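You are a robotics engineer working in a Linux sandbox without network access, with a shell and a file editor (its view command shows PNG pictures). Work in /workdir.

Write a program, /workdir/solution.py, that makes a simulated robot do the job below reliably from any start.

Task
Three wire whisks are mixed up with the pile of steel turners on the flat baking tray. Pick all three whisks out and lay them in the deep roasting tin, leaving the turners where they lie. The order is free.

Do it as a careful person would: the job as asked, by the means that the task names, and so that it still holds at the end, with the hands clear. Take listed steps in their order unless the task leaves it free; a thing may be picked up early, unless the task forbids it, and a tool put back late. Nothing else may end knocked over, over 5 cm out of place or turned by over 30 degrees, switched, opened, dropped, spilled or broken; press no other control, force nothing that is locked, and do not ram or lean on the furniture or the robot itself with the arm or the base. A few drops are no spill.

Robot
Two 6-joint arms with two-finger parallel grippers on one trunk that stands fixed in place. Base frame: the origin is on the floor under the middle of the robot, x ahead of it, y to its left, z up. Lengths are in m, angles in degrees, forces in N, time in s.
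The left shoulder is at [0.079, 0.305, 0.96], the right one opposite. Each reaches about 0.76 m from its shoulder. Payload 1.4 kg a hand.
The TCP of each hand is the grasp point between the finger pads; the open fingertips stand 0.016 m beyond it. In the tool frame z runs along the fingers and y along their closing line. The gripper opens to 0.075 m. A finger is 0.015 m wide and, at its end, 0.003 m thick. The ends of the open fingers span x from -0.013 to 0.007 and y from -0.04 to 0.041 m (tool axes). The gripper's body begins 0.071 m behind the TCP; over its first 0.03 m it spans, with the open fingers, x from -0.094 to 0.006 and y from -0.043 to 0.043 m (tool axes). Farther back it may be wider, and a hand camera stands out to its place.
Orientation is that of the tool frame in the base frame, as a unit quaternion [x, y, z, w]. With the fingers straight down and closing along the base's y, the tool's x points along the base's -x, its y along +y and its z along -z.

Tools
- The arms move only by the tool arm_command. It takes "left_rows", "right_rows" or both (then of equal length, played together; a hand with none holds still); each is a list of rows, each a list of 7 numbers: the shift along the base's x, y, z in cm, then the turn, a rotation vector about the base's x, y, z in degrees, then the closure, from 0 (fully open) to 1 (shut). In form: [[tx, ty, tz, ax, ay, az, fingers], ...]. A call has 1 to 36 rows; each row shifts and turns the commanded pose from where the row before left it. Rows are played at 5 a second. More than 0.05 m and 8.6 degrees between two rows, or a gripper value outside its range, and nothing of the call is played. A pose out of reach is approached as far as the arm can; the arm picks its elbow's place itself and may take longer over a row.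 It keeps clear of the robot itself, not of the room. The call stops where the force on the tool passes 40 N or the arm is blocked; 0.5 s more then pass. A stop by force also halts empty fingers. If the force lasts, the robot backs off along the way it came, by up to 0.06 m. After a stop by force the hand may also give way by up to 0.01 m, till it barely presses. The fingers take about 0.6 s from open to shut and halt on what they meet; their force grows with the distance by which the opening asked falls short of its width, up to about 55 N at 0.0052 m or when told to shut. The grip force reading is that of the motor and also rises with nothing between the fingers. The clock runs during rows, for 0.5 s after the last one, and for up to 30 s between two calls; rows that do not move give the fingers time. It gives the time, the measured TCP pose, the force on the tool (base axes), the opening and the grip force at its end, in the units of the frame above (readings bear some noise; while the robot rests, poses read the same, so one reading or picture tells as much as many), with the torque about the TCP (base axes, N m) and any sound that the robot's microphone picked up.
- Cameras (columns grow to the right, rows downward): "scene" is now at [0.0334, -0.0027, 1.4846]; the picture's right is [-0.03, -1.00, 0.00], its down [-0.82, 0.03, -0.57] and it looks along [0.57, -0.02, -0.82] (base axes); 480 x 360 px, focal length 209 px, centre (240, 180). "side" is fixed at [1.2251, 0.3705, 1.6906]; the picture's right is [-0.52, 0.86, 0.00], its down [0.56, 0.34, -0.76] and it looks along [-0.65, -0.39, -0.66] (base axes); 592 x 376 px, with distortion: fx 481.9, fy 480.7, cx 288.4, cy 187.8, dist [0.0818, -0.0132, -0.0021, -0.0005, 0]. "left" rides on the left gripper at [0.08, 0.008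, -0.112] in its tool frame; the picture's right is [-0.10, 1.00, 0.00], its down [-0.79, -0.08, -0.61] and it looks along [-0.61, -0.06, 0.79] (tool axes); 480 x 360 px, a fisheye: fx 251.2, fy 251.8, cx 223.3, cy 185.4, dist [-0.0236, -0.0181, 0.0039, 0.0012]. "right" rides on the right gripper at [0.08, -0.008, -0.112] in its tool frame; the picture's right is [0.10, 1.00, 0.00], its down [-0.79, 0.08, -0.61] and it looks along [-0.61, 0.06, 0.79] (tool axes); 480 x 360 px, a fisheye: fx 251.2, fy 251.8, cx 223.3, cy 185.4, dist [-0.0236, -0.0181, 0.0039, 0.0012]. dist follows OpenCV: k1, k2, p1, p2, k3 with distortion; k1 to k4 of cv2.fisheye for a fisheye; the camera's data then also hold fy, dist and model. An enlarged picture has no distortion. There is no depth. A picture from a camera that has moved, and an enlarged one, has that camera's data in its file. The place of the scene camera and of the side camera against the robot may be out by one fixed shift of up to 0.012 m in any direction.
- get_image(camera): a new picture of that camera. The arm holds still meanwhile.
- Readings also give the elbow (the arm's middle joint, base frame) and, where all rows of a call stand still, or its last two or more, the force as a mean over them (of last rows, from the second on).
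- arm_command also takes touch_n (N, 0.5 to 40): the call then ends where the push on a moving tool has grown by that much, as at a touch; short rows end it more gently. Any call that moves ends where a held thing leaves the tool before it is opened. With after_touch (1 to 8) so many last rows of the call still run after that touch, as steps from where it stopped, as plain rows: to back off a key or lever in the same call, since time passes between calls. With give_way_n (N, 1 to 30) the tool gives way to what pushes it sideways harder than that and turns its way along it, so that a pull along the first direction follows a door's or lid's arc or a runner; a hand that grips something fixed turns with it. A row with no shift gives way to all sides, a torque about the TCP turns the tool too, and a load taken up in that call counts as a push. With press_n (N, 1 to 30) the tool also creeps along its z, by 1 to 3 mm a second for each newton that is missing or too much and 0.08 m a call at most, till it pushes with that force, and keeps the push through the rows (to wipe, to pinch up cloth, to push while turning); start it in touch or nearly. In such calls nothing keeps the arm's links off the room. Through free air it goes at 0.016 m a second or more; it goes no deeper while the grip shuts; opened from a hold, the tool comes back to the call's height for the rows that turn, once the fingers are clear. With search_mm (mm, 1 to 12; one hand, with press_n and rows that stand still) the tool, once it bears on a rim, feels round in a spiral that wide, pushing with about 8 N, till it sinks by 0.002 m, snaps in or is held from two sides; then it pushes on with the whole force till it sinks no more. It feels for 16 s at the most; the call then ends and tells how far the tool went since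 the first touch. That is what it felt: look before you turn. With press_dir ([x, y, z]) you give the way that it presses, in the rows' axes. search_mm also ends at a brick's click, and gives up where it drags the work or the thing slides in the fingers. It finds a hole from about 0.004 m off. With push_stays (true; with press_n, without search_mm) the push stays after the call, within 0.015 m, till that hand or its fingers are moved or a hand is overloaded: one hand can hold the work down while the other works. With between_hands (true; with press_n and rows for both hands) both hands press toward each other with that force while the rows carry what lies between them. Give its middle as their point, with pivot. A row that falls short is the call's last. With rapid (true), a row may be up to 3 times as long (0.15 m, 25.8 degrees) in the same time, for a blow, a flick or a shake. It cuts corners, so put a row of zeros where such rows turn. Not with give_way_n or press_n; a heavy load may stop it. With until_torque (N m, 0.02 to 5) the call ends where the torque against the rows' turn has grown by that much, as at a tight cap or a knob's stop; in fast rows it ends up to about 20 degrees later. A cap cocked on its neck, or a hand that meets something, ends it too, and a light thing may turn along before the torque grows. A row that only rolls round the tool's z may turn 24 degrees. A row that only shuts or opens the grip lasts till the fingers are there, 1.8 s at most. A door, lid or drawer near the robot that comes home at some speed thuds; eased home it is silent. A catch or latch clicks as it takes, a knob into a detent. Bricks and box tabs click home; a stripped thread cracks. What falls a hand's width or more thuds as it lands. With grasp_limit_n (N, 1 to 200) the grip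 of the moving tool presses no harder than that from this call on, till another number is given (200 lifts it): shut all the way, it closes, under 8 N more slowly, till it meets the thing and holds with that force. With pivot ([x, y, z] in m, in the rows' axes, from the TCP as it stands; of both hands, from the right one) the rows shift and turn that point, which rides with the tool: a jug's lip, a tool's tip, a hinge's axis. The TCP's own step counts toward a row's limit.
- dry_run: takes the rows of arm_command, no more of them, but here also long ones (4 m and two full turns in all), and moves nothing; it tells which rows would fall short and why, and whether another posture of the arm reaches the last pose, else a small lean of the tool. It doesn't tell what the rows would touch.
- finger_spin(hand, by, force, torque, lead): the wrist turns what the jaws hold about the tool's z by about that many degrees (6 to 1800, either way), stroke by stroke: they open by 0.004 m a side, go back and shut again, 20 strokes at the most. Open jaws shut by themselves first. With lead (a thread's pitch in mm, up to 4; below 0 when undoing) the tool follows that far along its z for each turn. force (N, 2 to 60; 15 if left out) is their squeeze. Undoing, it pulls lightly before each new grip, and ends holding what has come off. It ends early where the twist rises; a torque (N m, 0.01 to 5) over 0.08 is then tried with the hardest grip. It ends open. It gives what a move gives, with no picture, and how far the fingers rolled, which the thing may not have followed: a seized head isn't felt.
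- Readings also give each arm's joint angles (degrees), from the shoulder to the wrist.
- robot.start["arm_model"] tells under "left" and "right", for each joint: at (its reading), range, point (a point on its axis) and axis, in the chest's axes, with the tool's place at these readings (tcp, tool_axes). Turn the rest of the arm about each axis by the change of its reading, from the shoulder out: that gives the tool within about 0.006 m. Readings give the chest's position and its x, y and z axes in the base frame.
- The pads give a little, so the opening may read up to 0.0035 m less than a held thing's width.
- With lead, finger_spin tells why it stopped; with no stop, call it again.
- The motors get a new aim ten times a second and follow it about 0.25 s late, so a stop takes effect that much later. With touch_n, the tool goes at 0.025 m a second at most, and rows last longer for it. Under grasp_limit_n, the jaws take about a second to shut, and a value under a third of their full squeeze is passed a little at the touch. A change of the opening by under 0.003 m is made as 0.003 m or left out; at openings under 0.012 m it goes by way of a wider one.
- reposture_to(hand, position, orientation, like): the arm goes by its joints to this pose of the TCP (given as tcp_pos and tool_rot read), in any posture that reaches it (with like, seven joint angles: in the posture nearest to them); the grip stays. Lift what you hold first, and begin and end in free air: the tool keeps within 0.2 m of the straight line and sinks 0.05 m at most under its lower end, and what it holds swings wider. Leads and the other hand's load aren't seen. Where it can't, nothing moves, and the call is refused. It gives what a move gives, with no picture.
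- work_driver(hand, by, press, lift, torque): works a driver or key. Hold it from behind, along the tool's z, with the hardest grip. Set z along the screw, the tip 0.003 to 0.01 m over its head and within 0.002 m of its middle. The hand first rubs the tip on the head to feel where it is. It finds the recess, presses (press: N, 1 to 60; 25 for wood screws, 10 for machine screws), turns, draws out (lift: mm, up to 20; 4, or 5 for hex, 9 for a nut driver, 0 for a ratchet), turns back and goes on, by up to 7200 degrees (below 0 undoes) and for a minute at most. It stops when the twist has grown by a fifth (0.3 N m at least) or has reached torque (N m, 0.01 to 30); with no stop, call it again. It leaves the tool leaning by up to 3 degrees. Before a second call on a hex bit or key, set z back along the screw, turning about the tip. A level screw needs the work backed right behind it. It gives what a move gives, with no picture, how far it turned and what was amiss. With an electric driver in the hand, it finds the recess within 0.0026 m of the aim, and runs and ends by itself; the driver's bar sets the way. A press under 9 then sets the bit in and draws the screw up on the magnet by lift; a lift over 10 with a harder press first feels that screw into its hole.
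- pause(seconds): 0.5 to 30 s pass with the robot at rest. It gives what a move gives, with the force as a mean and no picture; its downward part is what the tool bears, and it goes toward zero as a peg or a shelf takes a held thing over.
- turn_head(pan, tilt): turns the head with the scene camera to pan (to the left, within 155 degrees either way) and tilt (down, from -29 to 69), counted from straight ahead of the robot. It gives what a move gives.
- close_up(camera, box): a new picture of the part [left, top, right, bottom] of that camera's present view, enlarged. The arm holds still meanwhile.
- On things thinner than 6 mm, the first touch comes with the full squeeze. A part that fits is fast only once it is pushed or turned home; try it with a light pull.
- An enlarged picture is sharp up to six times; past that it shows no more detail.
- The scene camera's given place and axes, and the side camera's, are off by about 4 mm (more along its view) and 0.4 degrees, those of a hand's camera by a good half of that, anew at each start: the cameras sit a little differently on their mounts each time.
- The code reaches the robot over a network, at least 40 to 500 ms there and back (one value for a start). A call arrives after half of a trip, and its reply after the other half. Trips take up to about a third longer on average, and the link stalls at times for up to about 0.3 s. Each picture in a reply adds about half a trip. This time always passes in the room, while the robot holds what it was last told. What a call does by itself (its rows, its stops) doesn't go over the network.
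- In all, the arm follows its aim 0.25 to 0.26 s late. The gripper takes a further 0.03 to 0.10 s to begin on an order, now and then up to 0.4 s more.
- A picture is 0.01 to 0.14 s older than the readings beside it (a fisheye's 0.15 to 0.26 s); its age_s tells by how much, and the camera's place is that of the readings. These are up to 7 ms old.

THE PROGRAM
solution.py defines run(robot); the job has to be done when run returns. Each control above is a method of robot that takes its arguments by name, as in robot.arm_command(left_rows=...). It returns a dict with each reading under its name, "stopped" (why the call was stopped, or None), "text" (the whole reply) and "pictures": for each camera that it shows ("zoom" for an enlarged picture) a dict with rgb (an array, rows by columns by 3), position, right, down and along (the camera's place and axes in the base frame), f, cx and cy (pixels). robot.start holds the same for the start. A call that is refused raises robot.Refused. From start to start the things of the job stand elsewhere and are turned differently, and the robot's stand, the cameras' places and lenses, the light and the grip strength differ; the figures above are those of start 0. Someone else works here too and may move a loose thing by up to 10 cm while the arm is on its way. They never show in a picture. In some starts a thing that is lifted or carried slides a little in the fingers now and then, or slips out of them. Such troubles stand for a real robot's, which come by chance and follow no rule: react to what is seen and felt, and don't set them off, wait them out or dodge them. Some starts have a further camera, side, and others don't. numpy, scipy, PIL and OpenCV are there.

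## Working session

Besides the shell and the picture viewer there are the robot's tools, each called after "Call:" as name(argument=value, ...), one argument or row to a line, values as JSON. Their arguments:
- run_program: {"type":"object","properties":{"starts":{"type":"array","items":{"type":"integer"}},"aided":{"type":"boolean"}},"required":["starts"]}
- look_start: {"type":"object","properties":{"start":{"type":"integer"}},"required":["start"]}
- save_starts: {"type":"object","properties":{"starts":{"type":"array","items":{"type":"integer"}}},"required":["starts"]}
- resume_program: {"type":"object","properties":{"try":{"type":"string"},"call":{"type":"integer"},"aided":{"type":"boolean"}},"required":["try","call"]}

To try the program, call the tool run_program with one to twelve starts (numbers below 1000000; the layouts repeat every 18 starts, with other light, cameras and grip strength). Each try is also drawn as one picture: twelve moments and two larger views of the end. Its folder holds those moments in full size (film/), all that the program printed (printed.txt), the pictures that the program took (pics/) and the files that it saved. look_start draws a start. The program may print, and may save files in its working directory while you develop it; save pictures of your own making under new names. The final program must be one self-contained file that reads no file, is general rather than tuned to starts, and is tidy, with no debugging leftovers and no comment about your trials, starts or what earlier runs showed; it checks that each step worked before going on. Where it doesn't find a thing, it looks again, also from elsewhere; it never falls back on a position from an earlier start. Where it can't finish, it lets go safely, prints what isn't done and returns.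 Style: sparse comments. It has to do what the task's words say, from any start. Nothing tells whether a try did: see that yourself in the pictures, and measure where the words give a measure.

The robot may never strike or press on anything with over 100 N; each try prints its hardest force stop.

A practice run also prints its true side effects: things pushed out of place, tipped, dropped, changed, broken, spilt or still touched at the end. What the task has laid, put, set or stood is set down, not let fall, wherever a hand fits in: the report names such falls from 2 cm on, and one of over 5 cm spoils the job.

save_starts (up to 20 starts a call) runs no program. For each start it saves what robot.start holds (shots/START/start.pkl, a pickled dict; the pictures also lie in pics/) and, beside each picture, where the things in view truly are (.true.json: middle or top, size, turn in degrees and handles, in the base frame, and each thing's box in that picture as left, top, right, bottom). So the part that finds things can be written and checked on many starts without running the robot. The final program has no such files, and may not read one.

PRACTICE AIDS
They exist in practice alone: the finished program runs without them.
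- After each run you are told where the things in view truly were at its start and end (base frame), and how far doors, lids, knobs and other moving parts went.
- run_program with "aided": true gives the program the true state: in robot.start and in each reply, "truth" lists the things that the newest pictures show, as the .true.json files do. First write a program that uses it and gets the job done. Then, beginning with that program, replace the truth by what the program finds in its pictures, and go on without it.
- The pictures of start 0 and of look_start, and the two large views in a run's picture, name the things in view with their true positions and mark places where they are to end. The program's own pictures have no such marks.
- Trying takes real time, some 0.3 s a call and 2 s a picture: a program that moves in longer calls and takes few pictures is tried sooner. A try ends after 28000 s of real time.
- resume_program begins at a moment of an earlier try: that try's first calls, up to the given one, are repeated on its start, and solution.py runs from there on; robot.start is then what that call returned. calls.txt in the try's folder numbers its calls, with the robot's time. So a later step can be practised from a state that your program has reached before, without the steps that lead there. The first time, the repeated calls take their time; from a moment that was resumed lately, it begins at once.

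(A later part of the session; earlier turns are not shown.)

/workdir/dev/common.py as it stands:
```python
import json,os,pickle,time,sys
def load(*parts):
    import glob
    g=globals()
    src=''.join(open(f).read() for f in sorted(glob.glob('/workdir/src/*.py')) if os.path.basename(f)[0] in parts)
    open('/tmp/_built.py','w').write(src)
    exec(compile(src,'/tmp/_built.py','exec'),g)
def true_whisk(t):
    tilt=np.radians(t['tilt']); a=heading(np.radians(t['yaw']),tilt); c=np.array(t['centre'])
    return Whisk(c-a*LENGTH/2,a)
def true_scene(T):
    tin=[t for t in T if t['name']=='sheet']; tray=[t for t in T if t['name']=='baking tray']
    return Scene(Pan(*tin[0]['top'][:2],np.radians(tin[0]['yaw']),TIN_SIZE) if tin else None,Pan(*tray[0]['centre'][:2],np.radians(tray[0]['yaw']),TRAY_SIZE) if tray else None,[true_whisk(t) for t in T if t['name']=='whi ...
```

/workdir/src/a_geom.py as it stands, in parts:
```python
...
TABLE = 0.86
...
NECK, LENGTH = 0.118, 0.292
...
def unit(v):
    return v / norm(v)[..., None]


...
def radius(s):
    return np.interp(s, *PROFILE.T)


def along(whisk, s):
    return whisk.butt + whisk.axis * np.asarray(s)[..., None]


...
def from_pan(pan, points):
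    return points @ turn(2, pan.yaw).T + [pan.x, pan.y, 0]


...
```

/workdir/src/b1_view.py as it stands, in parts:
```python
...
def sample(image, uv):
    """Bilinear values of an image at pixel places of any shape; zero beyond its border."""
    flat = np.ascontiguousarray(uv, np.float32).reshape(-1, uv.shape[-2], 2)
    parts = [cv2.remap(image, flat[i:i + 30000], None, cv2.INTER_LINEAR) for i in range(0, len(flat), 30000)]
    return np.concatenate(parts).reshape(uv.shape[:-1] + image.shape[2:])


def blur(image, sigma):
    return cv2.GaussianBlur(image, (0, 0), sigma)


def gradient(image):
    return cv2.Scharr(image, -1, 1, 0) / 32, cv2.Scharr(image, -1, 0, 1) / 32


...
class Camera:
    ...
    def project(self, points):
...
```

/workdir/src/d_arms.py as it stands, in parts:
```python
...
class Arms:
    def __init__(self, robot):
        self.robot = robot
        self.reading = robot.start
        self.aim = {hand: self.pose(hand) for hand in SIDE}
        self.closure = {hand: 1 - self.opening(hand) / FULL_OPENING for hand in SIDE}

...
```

```bash
cd /workdir; ls runs; ls runs/006*/pics | tr '\n' ' '
```

```text
002_start0
003_start0
004_start1
005_start1
006_start0
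006_start10
006_start11
006_start14
006_start17
006_start2
006_start3
006_start4
006_start5
006_start7
006_start8
006_start9
runs/006_start0/pics: 000_left.json 000_left.png 000_right.json 000_right.png 000_scene.json 000_scene.png 000_side.json 000_side.png 004_scene.json 004_scene.png 005_zoom.json 005_zoom.png 006_zoom.json 006_zoom.png 007_zoom.json 007_zoom.png 008_zoom.json 008_zoom.png 009_zoom.json 009_zoom.png 010_zoom.json 010_zoom.png 011_zoom.json 011_zoom.png 012_zoom.json 012_zoom.png  runs/006_start10/pics: 000_left.json 000_left.png 000_right.json 000_right.png 000_scene.json 000_scene.png 000_side.json 000_side.png  runs/006_start11/pics: 000_left.json 000_left.png 000_right.json 000_right.png 000_scene.json 000_scene.png 000_side.json 000_side.png 004_scene.json 004_scene.png 005_zoom.json 005_zoom.png 006_zoom.json 006_zoom.png 007_zoom.json 007_zoom.png 008_zoom.json 008_zoom.png 009_zoom.json 009_zoom.png 010_zoom.json 010_zoom.png 011_zoom.json 011_zoom.png 012_zoom.json 012_zoom.png 013_zoom.json 013_zoom.png  runs/006_start14/pics: 000_left.json 000_left.png 000_right.json 000_right.png 000_scene.json 000_scene.png 000_side.json 000_side.png  runs/006_start17/pics: 000_left.json 000_left.png 000_right.json 000_right.png 000_scene.json 000_scene.png 000_side.json 000_side.png  runs/006_start2/pics: 000_left.json 000_left.png 000_right.json 000_right.png 000_scene.json 000_scene.png 000_side.json 000_side.png 004_scene.json 004_scene.png 005_zoom.json 005_zoom.png 006_zoom.json 006_zoom.png 007_zoom.json 007_zoom.png 008_zoom.json 008_zoom.png 009_zoom.json 009_zoom.png 010_zoom.json 010_zoom.png 011_zoom.json 011_zoom.png 012_zoom.json 012_zoom.png  runs/006_start3/pics: 000_left.json 000_left.png 000_right.json 000_right.png 000_scene.json 000_scene.png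 000_side.json 000_side.png 004_scene.json 004_scene.png 005_zoom.json 005_zoom.png 006_zoom.json 006_zoom.png 007_zoom.json 007_zoom.png 008_zoom.json 008_zoom.png 009_zoom.json 009_zoom.png 010_zoom.json 010_zoom.png 011_zoom.json 011_zoom.png 012_zoom.json 012_zoom.png 013_zoom.json 013_zoom.png 014_zoom.json 014_zoom.png 015_zoom.json 015_zoom.png 016_zoom.json 016_zoom.png  runs/006_start4/pics: 000_left.json 000_left.png 000_right.json 000_right.png 000_scene.json 000_scene.png 000_side.json 000_side.png 004_scene.json 004_scene.png 005_zoom.json 005_zoom.png 006_zoom.json 006_zoom.png 007_zoom.json 007_zoom.png 008_zoom.json 008_zoom.png 009_zoom.json 009_zoom.png 010_zoom.json 010_zoom.png 011_zoom.json 011_zoom.png 012_zoom.json 012_zoom.png  runs/006_start5/pics: 000_left.json 000_left.png 000_right.json 000_right.png 000_scene.json 000_scene.png 000_side.json 000_side.png 004_scene.json 004_scene.png 005_zoom.json 005_zoom.png 006_zoom.json 006_zoom.png 007_zoom.json 007_zoom.png 008_zoom.json 008_zoom.png 009_zoom.json 009_zoom.png 010_zoom.json 010_zoom.png 011_zoom.json 011_zoom.png 012_zoom.json 012_zoom.png 013_zoom.json 013_zoom.png 014_zoom.json 014_zoom.png 015_zoom.json 015_zoom.png 016_zoom.json 016_zoom.png  runs/006_start7/pics: 000_left.json 000_left.png 000_right.json 000_right.png 000_scene.json 000_scene.png 000_side.json 000_side.png 004_scene.json 004_scene.png 005_zoom.json 005_zoom.png 006_zoom.json 006_zoom.png 007_zoom.json 007_zoom.png 008_zoom.json 008_zoom.png 009_zoom.json 009_zoom.png 010_zoom.json 010_zoom.png 011_zoom.json 011_zoom.png 012_zoom.json 012_zoom.png  runs/006_start8/pics: 000_left.json 000_left.png 000_right.json 000_right.png 000_scene.json 000_scene.png 000_side.json 000_side.png  runs/006_start9/pics: 000_left.json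 000_left.png 000_right.json 000_right.png 000_scene.json 000_scene.png 000_side.json 000_side.png 
```

```bash
cd /workdir && sed -i 's|self.closure = {hand: 1 - self.opening(hand) / FULL_OPENING for hand in SIDE}|self.closure = dict.fromkeys(SIDE, 0.0)|' src/d_arms.py && cat >> dev/common.py <<'E'
def load_mosaic(d):
    c,g,m=pickle.load(open(d+'/mosaic.pkl','rb')); cam=Camera.__new__(Camera); cam.__dict__=c
    L=pickle.load(open(d+'/log.pkl','rb'))
    return cam,g.astype(np.float32),m,true_scene(L['pics'][-1]['truth']+[t for t in L['start_truth'] if t['name']=='baking tray'])
def load_log(d):
    import glob
    L=pickle.load(open(d+'/log.pkl','rb'))
    F=[f for f in sorted(glob.glob(d+'/pics/*.png')) if not os.path.basename(f).startswith('000')]
    F.sort(key=lambda f:int(os.path.basename(f).split('_')[0]))
    assert len(F)==len(L['pics']),(len(F),len(L['pics']))
    for e,f in zip(L['pics'],F): e['file']=f
    return L
def picture(e): return dict(e['pic'],rgb=cv2.imread(e['file'])[:,:,::-1])
def show(g): return cv2.cvtColor(np.clip((g/20)**2-8,0,255).astype(np.uint8),cv2.COLOR_GRAY2BGR)
def tile(ims,nc,out='/workdir/dev/t.png',sc=1):
    h=max(i.shape[0] for i in ims); w=max(i.shape[1] for i in ims)
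    ims=[np.pad(i,((0,h-i.shape[0]),(0,w-i.shape[1]),(0,0))) for i in ims]
    while len(ims)%nc: ims.append(ims[0]*0)
    M=np.vstack([np.hstack(ims[i:i+nc]) for i in range(0,len(ims),nc)])
    cv2.imwrite(out,M if sc==1 else cv2.resize(M,None,fx=sc,fy=sc,interpolation=cv2.INTER_AREA))
def pline(im,cam,P,col,S=1):
    cv2.polylines(im,[np.round(((cam.project(P)+.5)*S-.5)*16).clip(-1e6,1e6).astype(np.int32)],False,col,1,cv2.LINE_AA,4)
def draw_whisk(im,cam,w,col,S=1):
    n=unit(np.cross(w.axis,w.butt-cam.position))
    for s in(np.linspace(0,NECK,20),np.linspace(NECK,LENGTH,30)):
        P=along(w,s); r=radius(s)[:,None]
        pline(im,cam,np.concatenate([P+r*n,(P-r*n)[::-1],(P+r*n)[:1]]),col,S)
def draw_pan(im,cam,pan,col,S=1):
    a,b,h=pan.size; P=np.array([[1,1],[1,-1],[-1,-1],[-1,1],[1,1]])*[a/2,b/2]
    P=np.concatenate([np.linspace(p,q,20) for p,q in zip(P,P[1:])])
    pline(im,cam,from_pan(pan,np.c_[P,np.full(len(P),TABLE+h)]),col,S)
E
cat > dev/t1.py <<'E'
exec(open('/workdir/dev/common.py').read()); load('a','b','c')
ims=[]
for s in (7,3):
    cam,g,m,sc=load_mosaic(f'runs/006_start{s}')
    x,y=np.meshgrid(np.arange(1.0,.24,-.001),np.arange(.72,-.65,-.001),indexing='ij')
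    uv=cam.project(np.stack([x,y,0*x+.893],-1))
    r=sample(g,uv)
    D=blur(r,.7)-blur(r,2.); gx,gy=gradient(D)
    a,b,E=blur(gx*gx-gy*gy,2),blur(2*gx*gy,2),blur(gx*gx+gy*gy,2)
    print(np.percentile(E[sample(m.astype(np.float32),uv)>.99],[10,25,50,75,90,99]))
    eps=1.0
    hsv=np.stack([(np.arctan2(b,a)%(2*np.pi))/(2*np.pi)*180,0*a+255,np.hypot(a,b)/(E+eps)*255],-1).astype(np.uint8)
    ims+=[show(r),cv2.cvtColor(hsv,cv2.COLOR_HSV2BGR)]
tile(ims,2,sc=.7)
E
python3 dev/t1.py
```

```text
[3.22397098e-02 5.61144231e-02 9.83706154e-02 4.22361508e-01
 6.20459503e+01 4.80891818e+02]
[4.13294844e-02 6.79461285e-02 1.11185923e-01 2.48879582e-01
 3.60693130e+01 3.77394580e+02]
```

View /workdir/dev/t.png

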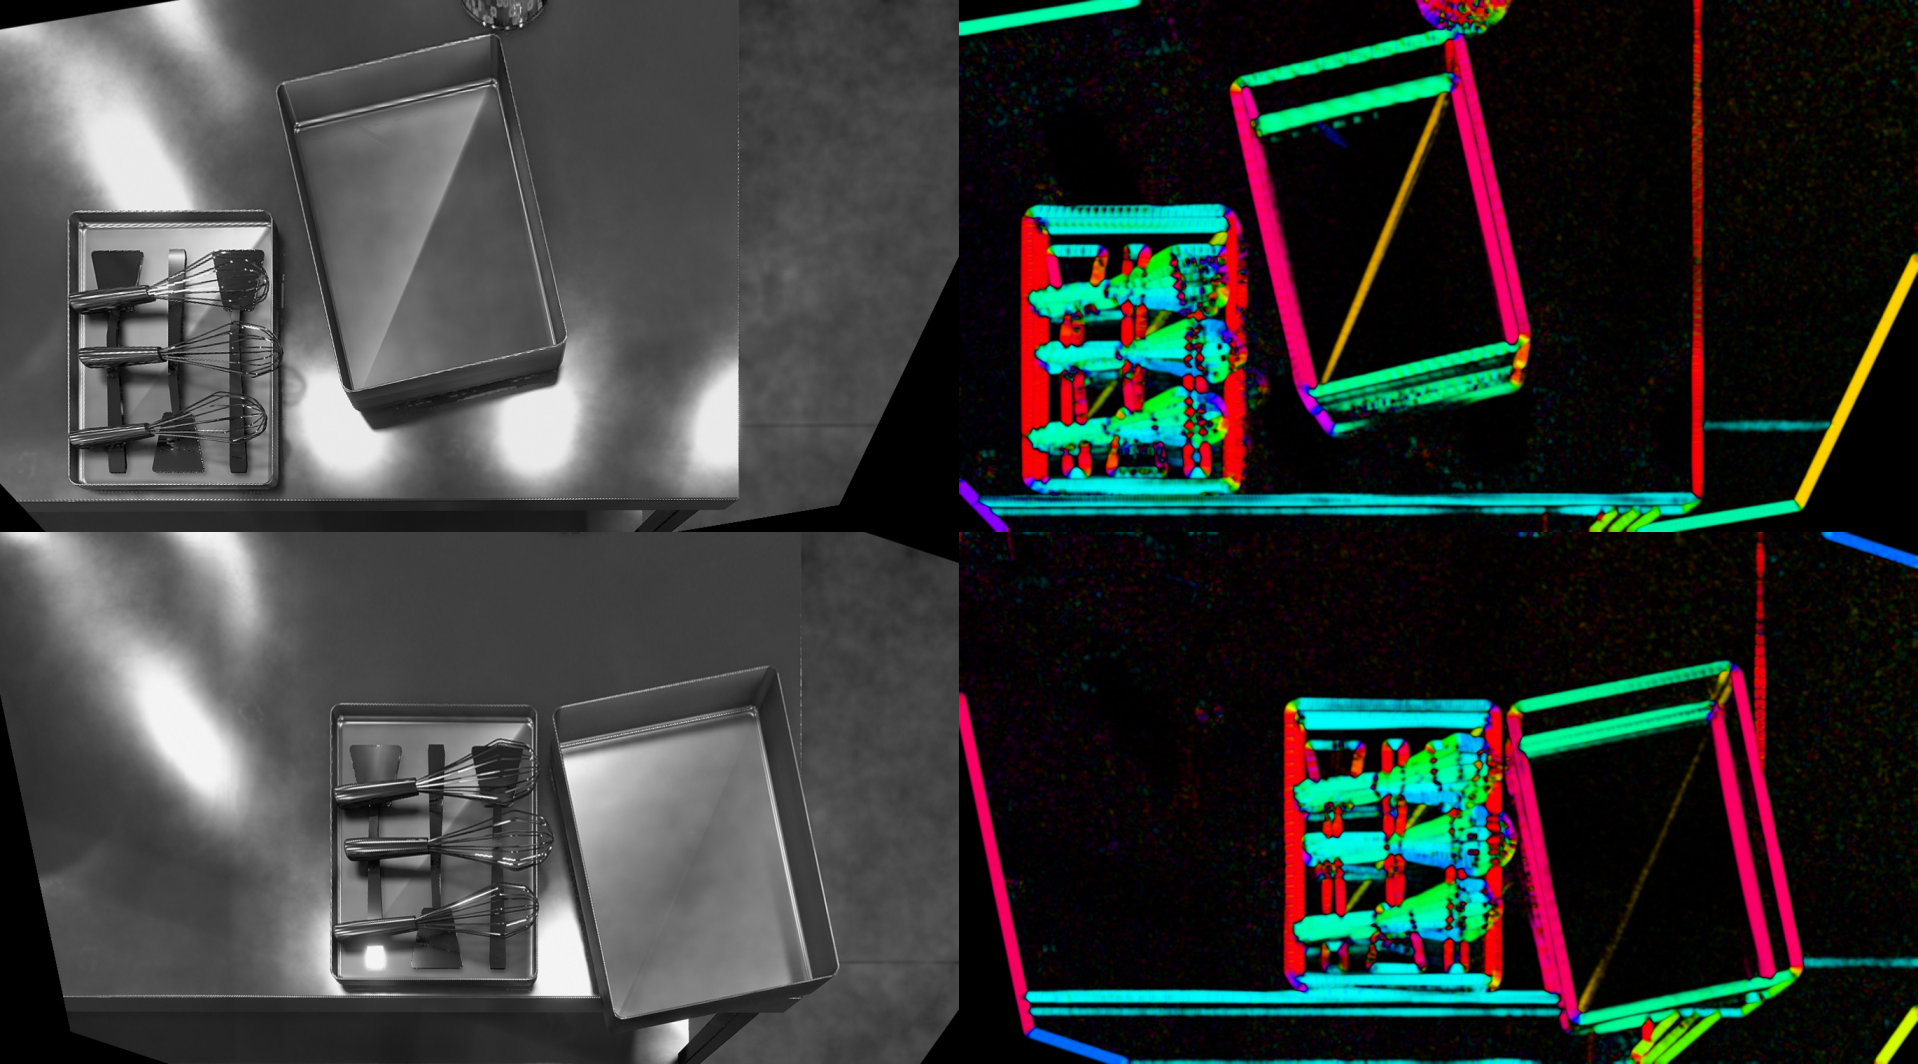

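```bash
cd /workdir && ls -la . src dev runs && cat src/a_geom.py src/b1_view.py
```

```text
.:
total 56
drwxr-xr-x  8 agent agent  4096 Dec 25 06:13 .
drwxr-xr-x 22 root  root   4096 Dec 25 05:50 ..
drwxr-xr-x  2 agent agent  4096 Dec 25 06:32 dev
drwxr-xr-x  2 agent agent  4096 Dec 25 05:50 pics
drwxr-xr-x 18 agent agent  4096 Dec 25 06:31 runs
drwxr-xr-x 19 agent agent  4096 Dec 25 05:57 shots
-rw-r--r--  1 agent agent 24102 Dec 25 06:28 solution.py
drwxr-xr-x  2 agent agent  4096 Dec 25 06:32 src
drwxr-xr-x  3 agent agent  4096 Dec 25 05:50 start0

dev:
total 7112
drwxr-xr-x 2 agent agent    4096 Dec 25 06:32 .
drwxr-xr-x 8 agent agent    4096 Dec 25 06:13 ..
-rw-r--r-- 1 agent agent    2660 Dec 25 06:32 common.py
-rw-r--r-- 1 agent agent    6973 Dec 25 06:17 e_aided.py
-rw-r--r-- 1 agent agent     556 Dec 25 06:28 e_data.py
-rw-r--r-- 1 agent agent    1646 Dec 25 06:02 kin0.py
-rw-r--r-- 1 agent agent    4608 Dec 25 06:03 lib0.py
-rw-r--r-- 1 agent agent 2570657 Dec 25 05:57 m1.png
-rw-r--r-- 1 agent agent 2322906 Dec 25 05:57 m2.png
-rw-r--r-- 1 agent agent    1202 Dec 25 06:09 meas.py
-rw-r--r-- 1 agent agent     559 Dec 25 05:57 mont.py
-rw-r--r-- 1 agent agent    1408 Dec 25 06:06 ov1.py
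-rw-r--r-- 1 agent agent    2446 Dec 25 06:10 reach.py
-rw-r--r-- 1 agent agent     913 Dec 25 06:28 recorder.py
-rw-r--r-- 1 agent agent     656 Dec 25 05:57 summ.py
-rw-r--r-- 1 agent agent 2309311 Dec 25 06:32 t.png
-rw-r--r-- 1 agent agent     687 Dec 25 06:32 t1.py
-rw-r--r-- 1 agent agent     604 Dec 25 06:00 tile.py
-rw-r--r-- 1 agent agent    1310 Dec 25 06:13 tplan.py

runs:
total 72
drwxr-xr-x 18 agent agent 4096 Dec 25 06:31 .
drwxr-xr-x  8 agent agent 4096 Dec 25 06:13 ..
drwxr-xr-x  4 agent agent 4096 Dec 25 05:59 002_start0
drwxr-xr-x  4 agent agent 4096 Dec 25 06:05 003_start0
drwxr-xr-x  4 agent agent 4096 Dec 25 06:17 004_start1
drwxr-xr-x  4 agent agent 4096 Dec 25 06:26 005_start1
drwxr-xr-x  4 agent agent 4096 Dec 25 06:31 006_start0
drwxr-xr-x  4 agent agent 4096 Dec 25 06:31 006_start10
drwxr-xr-x  4 agent agent 4096 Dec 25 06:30 006_start11
drwxr-xr-x  4 agent agent 4096 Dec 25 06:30 006_start14
drwxr-xr-x  4 agent agent 4096 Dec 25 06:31 006_start17
drwxr-xr-x  4 agent agent 4096 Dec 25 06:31 006_start2
drwxr-xr-x  4 agent agent 4096 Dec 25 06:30 006_start3
drwxr-xr-x  4 agent agent 4096 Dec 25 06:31 006_start4
drwxr-xr-x  4 agent agent 4096 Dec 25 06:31 006_start5
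drwxr-xr-x  4 agent agent 4096 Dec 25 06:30 006_start7
drwxr-xr-x  4 agent agent 4096 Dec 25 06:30 006_start8
drwxr-xr-x  4 agent agent 4096 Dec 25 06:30 006_start9

src:
total 36
drwxr-xr-x 2 agent agent 4096 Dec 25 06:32 .
drwxr-xr-x 8 agent agent 4096 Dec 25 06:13 ..
-rw-r--r-- 1 agent agent 6815 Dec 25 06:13 a_geom.py
-rw-r--r-- 1 agent agent 3505 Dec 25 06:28 b1_view.py
-rw-r--r-- 1 agent agent 8886 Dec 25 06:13 c_plan.py
-rw-r--r-- 1 agent agent 3389 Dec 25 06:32 d_arms.py
"""Move three whisks from the baking tray into the roasting tin, passing them from hand to hand where needed."""
from collections import namedtuple

import cv2
import numpy as np
from scipy import ndimage
from scipy.spatial import cKDTree
from scipy.spatial.distance import cdist
from scipy.spatial.transform import Rotation

X, Y, Z = np.eye(3)
SIDE = {"left": 1, "right": -1}
OTHER = {"left": "right", "right": "left"}

# Arm: joints are azimuth, shoulder, elbow, wrist pitch, wrist yaw, roll.
SHOULDER_OUT, UPPER_ARM, FOREARM, ELBOW_BEND, WRIST = 0.02, 0.264, 0.2522, np.radians(13.76), 0.074
TCP_FROM_WRIST = np.array([0.044, 0.0, 0.1663])
JOINT_LOW = np.radians([-120, -80, 24, -88, -88, -118])
JOINT_HIGH = np.radians([120, 110, 170, 88, 88, 118])
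FULL_OPENING = 0.075

TABLE = 0.86
FLOOR = TABLE + 0.004
TIN_SIZE, TRAY_SIZE = (0.44, 0.32, 0.05), (0.40, 0.30, 0.02)

# Whisk: radius against the distance from the butt of its handle.
WHISKS = 3
NECK, LENGTH = 0.118, 0.292
PROFILE = np.array([[0, 0.009], [0.006, 0.0115], [0.04, 0.012], [0.08, 0.0103], [NECK, 0.008],
                    [0.135, 0.008], [0.24, 0.031], [0.277, 0.022], [LENGTH, 0.002]])
REST_TILT = np.radians(5)

Pose = namedtuple("Pose", "p R")
Whisk = namedtuple("Whisk", "butt axis")
Pan = namedtuple("Pan", "x y yaw size")


class Setback(Exception):
    """A step did not work out; the scene has to be looked at anew."""


# ---------------------------------------------------------------- geometry

def norm(v):
    return np.linalg.norm(v, axis=-1)


def unit(v):
    return v / norm(v)[..., None]


def dot(a, b):
    return (a * b).sum(-1)


def apply(R, v):
    return (R @ np.asarray(v)[..., None])[..., 0]


def over(value, limit):
    return np.maximum(value - limit, 0)


def grid(*axes):
    return [a.ravel() for a in np.meshgrid(*axes, indexing="ij")]


def turn(i, angle):
    angle = np.asarray(angle, float)
    j, k = (i + 1) % 3, (i + 2) % 3
    R = np.zeros(angle.shape + (3, 3))
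    R[..., i, i] = 1
    R[..., j, j] = R[..., k, k] = np.cos(angle)
    R[..., k, j], R[..., j, k] = np.sin(angle), -np.sin(angle)
    return R


def rotvec(R):
    return Rotation.from_matrix(R).as_rotvec()


def from_rotvec(v):
    return Rotation.from_rotvec(v).as_matrix()


def heading(yaw, tilt=0.0):
    yaw, tilt = np.broadcast_arrays(yaw, tilt)
    return np.stack([np.cos(yaw) * np.cos(tilt), np.sin(yaw) * np.cos(tilt), np.sin(tilt)], -1)


def frame(axis, up):
    side = unit(np.cross(up, axis))
    return np.stack([axis, side, np.cross(axis, side)], -1)


def pick_out(group, index):
    return type(group)(*(part[index] for part in group))


def forward(hand, q):
    azimuth, shoulder, elbow, pitch, yaw, roll = np.moveaxis(q, -1, 0)
    links = ((UPPER_ARM, shoulder), (FOREARM, shoulder + elbow - ELBOW_BEND), (WRIST, shoulder + elbow + pitch))
    out = SHOULDER_OUT + sum(length * np.sin(angle) for length, angle in links)
    up = sum(length * np.cos(angle) for length, angle in links)
    wrist = np.stack([0.06 + out * np.cos(azimuth), 0.3 * SIDE[hand] + out * np.sin(azimuth), 0.96 + up], -1)
    R = turn(2, azimuth) @ turn(1, shoulder + elbow + pitch) @ turn(0, yaw) @ turn(2, roll)
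    return Pose(wrist + R @ TCP_FROM_WRIST, R)


def inverse(hand, pose):
    wrist = pose.p - pose.R @ TCP_FROM_WRIST - [0.06, 0.3 * SIDE[hand], 0.96]
    azimuth = np.arctan2(wrist[..., 1], wrist[..., 0])
    R = turn(2, -azimuth) @ pose.R
    pitch = np.arctan2(R[..., 0, 2], R[..., 2, 2]) % (2 * np.pi)
    out = norm(wrist[..., :2]) - WRIST * np.sin(pitch) - SHOULDER_OUT
    up = wrist[..., 2] - WRIST * np.cos(pitch)
    bend = np.arccos(np.clip((out**2 + up**2 - UPPER_ARM**2 - FOREARM**2) / (2 * UPPER_ARM * FOREARM), -1, 1))
    shoulder = np.arctan2(out, up) - np.arctan2(FOREARM * np.sin(bend), UPPER_ARM + FOREARM * np.cos(bend))
    elbow = bend + ELBOW_BEND
    return np.stack([azimuth, shoulder, elbow, pitch - shoulder - elbow,
                     -np.arcsin(np.clip(R[..., 1, 2], -1, 1)), np.arctan2(R[..., 1, 0], R[..., 1, 1])], -1)


def radius(s):
    return np.interp(s, *PROFILE.T)


def along(whisk, s):
    return whisk.butt + whisk.axis * np.asarray(s)[..., None]


def spine(whisk, s):
    return whisk.butt[..., None, :] + whisk.axis[..., None, :] * s[:, None]


def in_base(pose, held):
    return Whisk(pose.p + apply(pose.R, held.butt), apply(pose.R, held.axis))


def in_tool(pose, whisk):
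    return Whisk((whisk.butt - pose.p) @ pose.R, whisk.axis @ pose.R)


def hold(s, lean, facing, depth):
    """A whisk in the tool frame, gripped at s; with facing -1 the hand camera looks from the butt to the head."""
    s, lean, facing, depth = np.broadcast_arrays(s, lean, facing, depth)
    axis = np.stack([facing * np.cos(lean), 0 * lean, np.sin(lean)], -1)
    return Whisk(depth[..., None] * Z - 0.003 * X - axis * s[..., None], axis)


def grip_place(held):
    return dot(-0.003 * X - held.butt, held.axis)


def tool_pose(whisk, held, roll):
    R = frame(whisk.axis, Z) @ turn(0, roll) @ np.swapaxes(frame(held.axis, -Z), -1, -2)
    return Pose(whisk.butt - apply(R, held.butt), R)


def backed(pose, distance):
    return Pose(pose.p - distance * pose.R[..., 2], pose.R)


def hand_points(pose, opening):
    """Points on the outside of a hand; the first four are its fingertips."""
    sections = ((0.016, -0.013, 0.003, 2), (0.0, -0.022, 0.007, 3), (-0.02, -0.035, 0.011, 3),
                (-0.045, -0.056, 0.016, 4), (-0.071, -0.094, 0.022, 5))
    points = [(x, side * (opening / 2 + thick), z) for z, back, thick, n in sections
              for x in np.linspace(back, 0.007, n) for side in (-1, 1)]
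    points += [(x, side * y, z) for side in (-1, 1) for x, y, z in
               ((-0.094, 0.055, -0.095), (-0.044, 0.055, -0.095), (0.006, 0.055, -0.095), (0.085, 0.022, -0.104),
                (0.104, 0.022, -0.125), (0.04, 0.008, -0.128), (-0.044, 0.04, -0.15), (-0.044, 0.05, -0.21))]
    return pose.p[..., None, :] + np.array(points) @ np.swapaxes(pose.R, -1, -2)


def in_pan(pan, points):
    return (points - [pan.x, pan.y, 0]) @ turn(2, pan.yaw)


def from_pan(pan, points):
    return points @ turn(2, pan.yaw).T + [pan.x, pan.y, 0]


def outside(pan, points):
    """Level distance to a pan's wall, negative inside it."""
    beyond = np.abs(in_pan(pan, points)[..., :2]) - np.array(pan.size[:2]) / 2
    return norm(np.maximum(beyond, 0)) + np.minimum(beyond.max(-1), 0)


def gap_to_wall(pan, points):
    return np.hypot(outside(pan, points), over(points[..., 2], TABLE + pan.size[2]))


def gap_to_whisk(whisk, points):
    s = np.clip((points - whisk.butt) @ whisk.axis, 0, LENGTH)
    return norm(points - along(whisk, s)) - radius(s)


def apart(a, b):
    ends = np.array([0, NECK, LENGTH])
    return norm(spine(a, ends) - spine(b, ends))[..., :2].max(-1)


# ---------------------------------------------------------------- pictures

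def sample(image, uv):
    """Bilinear values of an image at pixel places of any shape; zero beyond its border."""
    flat = np.ascontiguousarray(uv, np.float32).reshape(-1, uv.shape[-2], 2)
    parts = [cv2.remap(image, flat[i:i + 30000], None, cv2.INTER_LINEAR) for i in range(0, len(flat), 30000)]
    return np.concatenate(parts).reshape(uv.shape[:-1] + image.shape[2:])


def blur(image, sigma):
    return cv2.GaussianBlur(image, (0, 0), sigma)


def gradient(image):
    return cv2.Scharr(image, -1, 1, 0) / 32, cv2.Scharr(image, -1, 0, 1) / 32


def grey(rgb):
    return np.sqrt(rgb.astype(np.float32).mean(-1) + 8) * 20


class Camera:
    def __init__(self, picture):
        self.position = np.array(picture["position"], float)
        self.axes = np.array([picture["right"], picture["down"], picture["along"]], float)
        self.focal = np.array([picture["f"], picture.get("fy", picture["f"])])
        self.centre = np.array([picture["cx"], picture["cy"]])
        self.fisheye = picture["dist"] if picture.get("model") == "fisheye" else None

    def project(self, points):
        local = (points - self.position) @ self.axes.T
        if self.fisheye is None:
            scale = 1 / np.maximum(local[..., 2], 0.01)
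        else:
            off_axis = np.hypot(local[..., 0], local[..., 1]) + 1e-9
            angle = np.arctan2(off_axis, local[..., 2])
            scale = angle * np.polyval([*self.fisheye[::-1], 1], np.minimum(angle, 1.6)**2) / off_axis
        return local[..., :2] * scale[..., None] * self.focal + self.centre


def enlarged(robot, name, whole, region, focal):
    """One sharp picture of a region, stitched from close-ups: its camera, grey values and where it is filled."""
    height, width = whole["rgb"].shape[:2]
    size = np.array([width, height])
    camera = Camera(whole)
    zoom = min(focal / whole["f"], 6)
    uv = camera.project(region)
    uv = uv[((uv > 0) & (uv < size)).all(1)]
    if not len(uv):
        return None
    low, high = uv.min(0), uv.max(0)
    tile = size / zoom
    counts = np.maximum(np.ceil((high - low - 0.06 * tile) / (0.94 * tile)), 1).astype(int)
    starts = [np.linspace(a, b - t, n) if n > 1 else [(a + b - t) / 2] for a, b, t, n in zip(low, high, tile, counts)]
    corners = np.clip(np.stack(grid(*starts), -1), 0, size - tile)
    camera.focal, camera.centre = np.full(2, whole["f"] * zoom), (camera.centre - corners.min(0)) * zoom
    canvas = tuple(int(n) for n in (np.ptp(corners, axis=0) + tile) * zoom)
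    total, weights = np.zeros((2,) + canvas[::-1], np.float32)
    for corner in corners:
        if not ((uv > corner) & (uv < corner + tile)).all(1).any():
            continue
        part = robot.close_up(camera=name, box=[float(v) for v in (*corner, *(corner + tile))])["pictures"]["zoom"]
        scale = camera.focal[0] / part["f"]
        shift = camera.centre - scale * np.array([part["cx"], part["cy"]])
        matrix = np.array([[scale, 0, shift[0]], [0, scale, shift[1]]])
        values = grey(part["rgb"])
        weight = np.outer(*(np.clip(np.minimum(np.arange(n), np.arange(n)[::-1]) - 1, 0, 20) for n in values.shape))
        weight = cv2.warpAffine(weight.astype(np.float32), matrix, canvas)
        total += weight * cv2.warpAffine(values, matrix, canvas, flags=cv2.INTER_CUBIC, borderMode=cv2.BORDER_REPLICATE)
        weights += weight
    return camera, total / np.maximum(weights, 1e-6), weights > 0
```

```bash
cd /workdir && cat src/c_plan.py src/d_arms.py
```

```text
# ---------------------------------------------------------------- planning

PICK_OPENING, RELEASE_OPENING, PASS_OPENING, HELD_OPENING = 0.05, 0.042, 0.06, 0.02
APPROACH = 0.10
IMPOSSIBLE = 1000.0
HANDOVER_COST = 4.0
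SPINE = np.array([0.005, 0.04, 0.08, 0.12, 0.16, 0.2, 0.24, 0.27])

Pick = namedtuple("Pick", "cost hand whisk held pose")
Place = namedtuple("Place", "cost whisk pose above")
Handover = namedtuple("Handover", "cost giver_pose taken roll")


class Scene:
    def __init__(self, tin, tray, whisks):
        self.tin, self.tray, self.whisks = tin, tray, whisks

    def without(self, whisk):
        return Scene(self.tin, self.tray, [w for w in self.whisks if w is not whisk])

    def gap(self, points):
        gaps = [gap_to_wall(pan, points) for pan in (self.tin, self.tray) if pan]
        return np.min(gaps + [gap_to_whisk(w, points) for w in self.whisks], 0)

    def whisk_gap(self, whisk):
        return (self.gap(spine(whisk, SPINE)) - radius(SPINE)).min(-1)


def strain(hand, *poses):
    """Cost of coming near the ends of the joints."""
    slack = np.min([joint_slack(inverse(hand, pose)) for pose in poses], 0)
    return np.where(slack > 2, (over(14, slack) / 6)**2, IMPOSSIBLE)


def joint_slack(q):
    return np.degrees(np.minimum(q - JOINT_LOW, JOINT_HIGH - q).min(-1))


def crowding(gap, wanted):
    return (2 * over(wanted, gap) / wanted)**3


def plan_pick(scene, whisk, hand, facings=(-1, 1)):
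    s, lean, facing, roll = grid([0.1, 0.085, 0.06, 0.035], np.radians(np.arange(-30, 41, 10)), facings,
                                 np.radians(np.arange(-50, 51, 5)))
    tips = hand_points(tool_pose(whisk, hold(s, lean, facing, 0.0), roll), PICK_OPENING)[:, :4, 2].min(1)
    depth = np.clip(FLOOR + 0.006 - tips, 0.0, 0.006)
    held = hold(s, lean, facing, depth)
    pose = tool_pose(whisk, held, roll)
    others = scene.without(whisk)
    points = np.concatenate([hand_points(backed(pose, d), PICK_OPENING) for d in (0, 0.015, 0.04)], 1)
    cost = (strain(hand, pose, backed(pose, APPROACH)) + (roll / 0.45)**2 + (lean / 0.35)**2 + (0.1 - s) / 0.02
            + 2.5 * (facing > 0) + crowding(others.gap(points).min(1), 0.012)
            + (over(FLOOR, points[..., 2].min(1)) / 0.004)**2)
    k = cost.argmin()
    return Pick(cost[k], hand, whisk, pick_out(held, k), pick_out(pose, k))


def resting(middle, yaw):
    axis = heading(yaw, REST_TILT)
    butt = middle - axis * LENGTH / 2
    butt[..., 2] = FLOOR + radius(0.006)
    return Whisk(butt, axis)


def plan_setting_down(scene, hand, held, spots, spot_cost):
    """The best of some resting places for a held whisk, with the tool's pose there and above it."""
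    spot_cost = spot_cost + crowding(scene.whisk_gap(spots), 0.035)
    spot, roll, slant = grid(np.argsort(spot_cost)[:150], np.radians(np.arange(-50, 51, 5)), [0.0, 1.0])
    whisk = pick_out(spots, spot)
    pose = tool_pose(whisk, held, roll)
    tips = hand_points(pose, HELD_OPENING)[:, :4, 2].min(1)
    pose = Pose(pose.p + over(FLOOR, tips)[:, None] * Z, pose.R)
    rise = Z - slant[:, None] * pose.R[..., 2] * [1, 1, 0]
    above = Pose(pose.p + rise * 0.11, pose.R)
    cost = (spot_cost[spot] + strain(hand, pose, above, backed(pose, 0.06)) + (roll / 0.4)**2 + 0.5 * slant
            + (over(FLOOR, tips) / 0.008)**2)
    best = np.argsort(cost)[:400]
    points = np.concatenate([hand_points(backed(pick_out(pose, best), d), RELEASE_OPENING) for d in (0, 0.02)], 1)
    sinking = Whisk(whisk.butt[best] + 0.025 * rise[best], whisk.axis[best])
    cost = cost[best] + crowding(scene.gap(points).min(1), 0.028) + crowding(scene.whisk_gap(sinking), 0.025)
    k = best[cost.argmin()]
    return Place(cost.min(), pick_out(whisk, k), pick_out(pose, k), pick_out(above, k))


def plan_place(scene, hand, held):
    """Whisks go lengthwise into three lanes of the tin, so that each leaves room for the next."""
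    shift, lane, way, skew = grid([-0.035, -0.018, 0, 0.018, 0.035], np.arange(-0.105, 0.11, 0.015),
                                  [0, np.pi], np.radians([-12, -6, 0, 6, 12]))
    middle = from_pan(scene.tin, np.stack([shift, lane, 0 * lane], -1))
    spots = resting(middle, scene.tin.yaw + way + skew)
    to_come = WHISKS - 1 - sum(outside(scene.tin, along(w, LENGTH / 2)) < 0 for w in scene.whisks)
    off_lane = np.minimum(np.abs(lane), np.abs(np.abs(lane) - 0.09))
    cost = (1 if to_come > 0 else 0.1) * ((off_lane / 0.01)**2 + (skew / 0.05)**2)
    return plan_setting_down(scene, hand, held, spots, cost)


def finger_cloud(pose, opening):
    z, share, side = grid(np.arange(0.016, -0.072, -0.008), np.linspace(0, 1, 6), [-1, 1])
    back = np.interp(-z, [-0.016, 0.02, 0.045, 0.071], [-0.013, -0.035, -0.056, -0.094])
    local = np.stack([0.007 + share * (back - 0.007), side * (opening / 2 + 0.002 + 0.1 * (0.016 - z)), z], -1)
    return np.concatenate([pose.p + local @ pose.R.T, hand_points(pose, opening)[34:]])


def gap_between_hands(held, taken, roll_apart):
    whisk = Whisk(np.zeros(3), X)
    giver, taker = tool_pose(whisk, held, 0.0), tool_pose(whisk, taken, roll_apart)
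    return min(cdist(finger_cloud(giver, a), finger_cloud(taker, b)).min()
               for a, b in ((HELD_OPENING, PASS_OPENING), (HELD_OPENING, HELD_OPENING), (RELEASE_OPENING, HELD_OPENING)))


def plan_handover(scene, giver, held):
    """Where the two hands meet, and how the taker grips so that it can lay the whisk in the tin."""
    taker = OTHER[giver]
    x, y, z, yaw = grid([0.4, 0.45, 0.5], np.arange(-0.1, 0.11, 0.05), [0.99], np.radians(np.arange(-180, 180, 15)))
    axis = heading(yaw)
    whisk = Whisk((np.stack([x, y, z], -1) - 0.07 * axis)[:, None], axis[:, None])
    rolls = np.radians(np.arange(-80, 81, 10))
    hand_side = np.sign(np.cos(yaw[:, None]) * np.sin(rolls))

    def side_cost(hand, grip):
        pose = tool_pose(whisk, grip, rolls)
        pose = Pose(pose.p, np.broadcast_to(pose.R, pose.p.shape + (3,)))
        low = hand_points(pose, PASS_OPENING)[..., 2].min(-1)
        wrist = (pose.p - pose.R @ TCP_FROM_WRIST)[..., 1] - y[:, None]
        return pose, (strain(hand, pose, backed(pose, 0.08)) + (over(0.965, low) / 0.01)**2
                      + (over(0.1, SIDE[hand] * wrist) / 0.02)**2)

    giver_pose, giver_cost = side_cost(giver, held)
    giver_cost = giver_cost + ((y / 0.1)**2 + ((x - 0.45) / 0.1)**2 + (over(0.42, x + 0.2 * axis[:, 0]) / 0.05)**2)[:, None]
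    steps = np.subtract.outer(np.arange(len(rolls)), np.arange(len(rolls)))
    best = Handover(np.inf, None, None, None)
    free_s = [0.03, 0.045] if grip_place(held) > 0.07 else [0.105, 0.09]
    for s, lean, facing in zip(*grid(free_s, np.radians([0, 20]), [-1, 1])):
        taken = hold(s, lean, facing, 0.002)
        pair_cost = np.full(steps.shape, IMPOSSIBLE)
        for step in (-14, -12, -10, 10, 12, 14):
            pair_cost[steps == step] = crowding(gap_between_hands(held, taken, np.radians(-10 * step)), 0.028)
        cost = giver_cost[:, :, None] + side_cost(taker, taken)[1][:, None, :] + pair_cost
        k, i, j = np.unravel_index(cost.argmin(), cost.shape)
        total = cost.min() + plan_place(scene, taker, taken).cost + 1.5 * (facing > 0) + 0.5 * (s == 0.03)
        if total < best.cost:
            best = Handover(total, pick_out(giver_pose, (k, i)), taken, rolls[j])
    return best


def plan_route(scene, hand, start, goal, held=None, obstacles=None):
    """A path through joint space, bowed so that the hand and its load stay clear of things, low and over the table."""
    t = np.linspace(0, 1, 13)[:, None]
    first, last = inverse(hand, start), inverse(hand, goal)
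    bows = np.zeros((135, 6))
    bows[:, 1:5] = np.radians(np.stack(grid([0, -8, -18], [0, -8, 8, -18, 18], [0, -12, 12], [0, -12, 12]), -1))
    q = first + (last - first) * t + np.sin(np.pi * t) * bows[:, None]
    pose = forward(hand, q)
    points = hand_points(pose, FULL_OPENING if held is None else HELD_OPENING)
    gap = np.minimum(scene.gap(points), points[..., 2] - FLOOR - 0.01).min(-1)
    cost = 0.5 * norm(bows) + IMPOSSIBLE * (joint_slack(q[:, 1:-1]).min(1) < min(3, *joint_slack(q[0, [0, -1]])))
    if held is not None:
        whisk = in_base(pose, held)
        low = (spine(whisk, SPINE)[..., 2] - radius(SPINE)).min(-1) - FLOOR - 0.01
        gap = np.minimum(gap, np.minimum(scene.whisk_gap(whisk), low))
        middle = along(whisk, NECK)
        cost += (over(middle[..., 2], 1.0) / 0.05 + over(0.39, middle[..., 0]) / 0.03 + (whisk.axis[..., 2] / 0.4)**2).mean(1)
        points = np.concatenate([points, spine(whisk, SPINE)], -2)
    if obstacles is not None:
        gap = np.minimum(gap, cKDTree(obstacles).query(points)[0].min(-1) - 0.015)
    cost += crowding(gap, 0.04).mean(1) * 4
    fine = np.linspace(0, 1, 200)[:, None]
    return forward(hand, first + (last - first) * fine + np.sin(np.pi * fine) * bows[cost.argmin()])


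# ---------------------------------------------------------------- arms

class Arms:
    def __init__(self, robot):
        self.robot = robot
        self.reading = robot.start
        self.aim = {hand: self.pose(hand) for hand in SIDE}
        self.closure = dict.fromkeys(SIDE, 0.0)

    def pose(self, hand):
        R = Rotation.from_quat(self.reading[hand + "_tool_rot"]).as_matrix()
        return Pose(np.array(self.reading[hand + "_tcp_pos"]), R)

    def opening(self, hand):
        return self.reading[hand + "_grip_width"]

    def points(self, hand):
        return hand_points(self.pose(hand), self.opening(hand))

    def play(self, stops, **options):
        """Take each hand through its list of poses, one a row."""
        count = max(map(len, stops.values()))
        for first in range(0, count, 36):
            rows = {}
            for hand, poses in stops.items():
                rows[hand + "_rows"] = []
                for i in range(first, min(first + 36, count)):
                    last, pose = self.aim[hand], poses[min(i, len(poses) - 1)]
                    row = [*100 * (pose.p - last.p), *np.degrees(rotvec(pose.R @ last.R.T)), self.closure[hand]]
                    rows[hand + "_rows"].append([float(value) for value in row])
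                    self.aim[hand] = pose
            self.reading = self.robot.arm_command(**rows, **options)
            trouble = self.reading["stopped"] or next((key for key in self.reading if "out of reach" in key), None)
            if trouble:
                self.aim.update({hand: self.pose(hand) for hand in stops})
                raise Setback(f"the move stopped: {trouble}")

    def follow(self, paths, pace=1.0, **options):
        stops = {}
        for hand, path in paths.items():
            turns = norm(rotvec(path.R[1:] @ np.swapaxes(path.R[:-1], 1, 2)))
            rows = np.r_[0, np.cumsum(np.maximum(norm(np.diff(path.p, axis=0)) / 0.025, turns / np.radians(5)))]
            t = np.linspace(0, 1, int(rows[-1] / pace) + 2)[1:]
            index = np.searchsorted(rows, rows[-1] * t * t * (3 - 2 * t))
            index[-1] = len(rows) - 1
            stops[hand] = [pick_out(path, i) for i in index]
        self.play(stops, **options)

    def line(self, hand, goal):
        start, t = self.aim[hand], np.linspace(0, 1, 200)[:, None]
        return Pose(start.p + t * (goal.p - start.p), from_rotvec(t * rotvec(goal.R @ start.R.T)) @ start.R)

    def move(self, hand, goal, pace=0.6, **options):
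        self.follow({hand: self.line(hand, goal)}, pace, **options)

    def corrected(self, hand, goal):
        """The aim that brings the hand to goal if it goes on trailing its aim as it does now."""
        now, aim = self.pose(hand), self.aim[hand]
        return Pose(goal.p + np.clip(aim.p - now.p, -0.018, 0.018), aim.R @ now.R.T @ goal.R)

    def settle(self, hand, goal, tolerance=0.003):
        for _ in range(3):
            aim = self.corrected(hand, goal)
            if norm(self.pose(hand).p - goal.p) < tolerance or joint_slack(inverse(hand, aim)) < 1:
                return
            self.move(hand, aim)

    def set_opening(self, hand, opening):
        self.closure[hand] = float(np.clip(1 - opening / FULL_OPENING, 0, 1))
        self.play({hand: [self.aim[hand]] * 3})


def parked(hand):
    return forward(hand, np.radians([80 * SIDE[hand], -5, 85, 70, 0, 0]))
```

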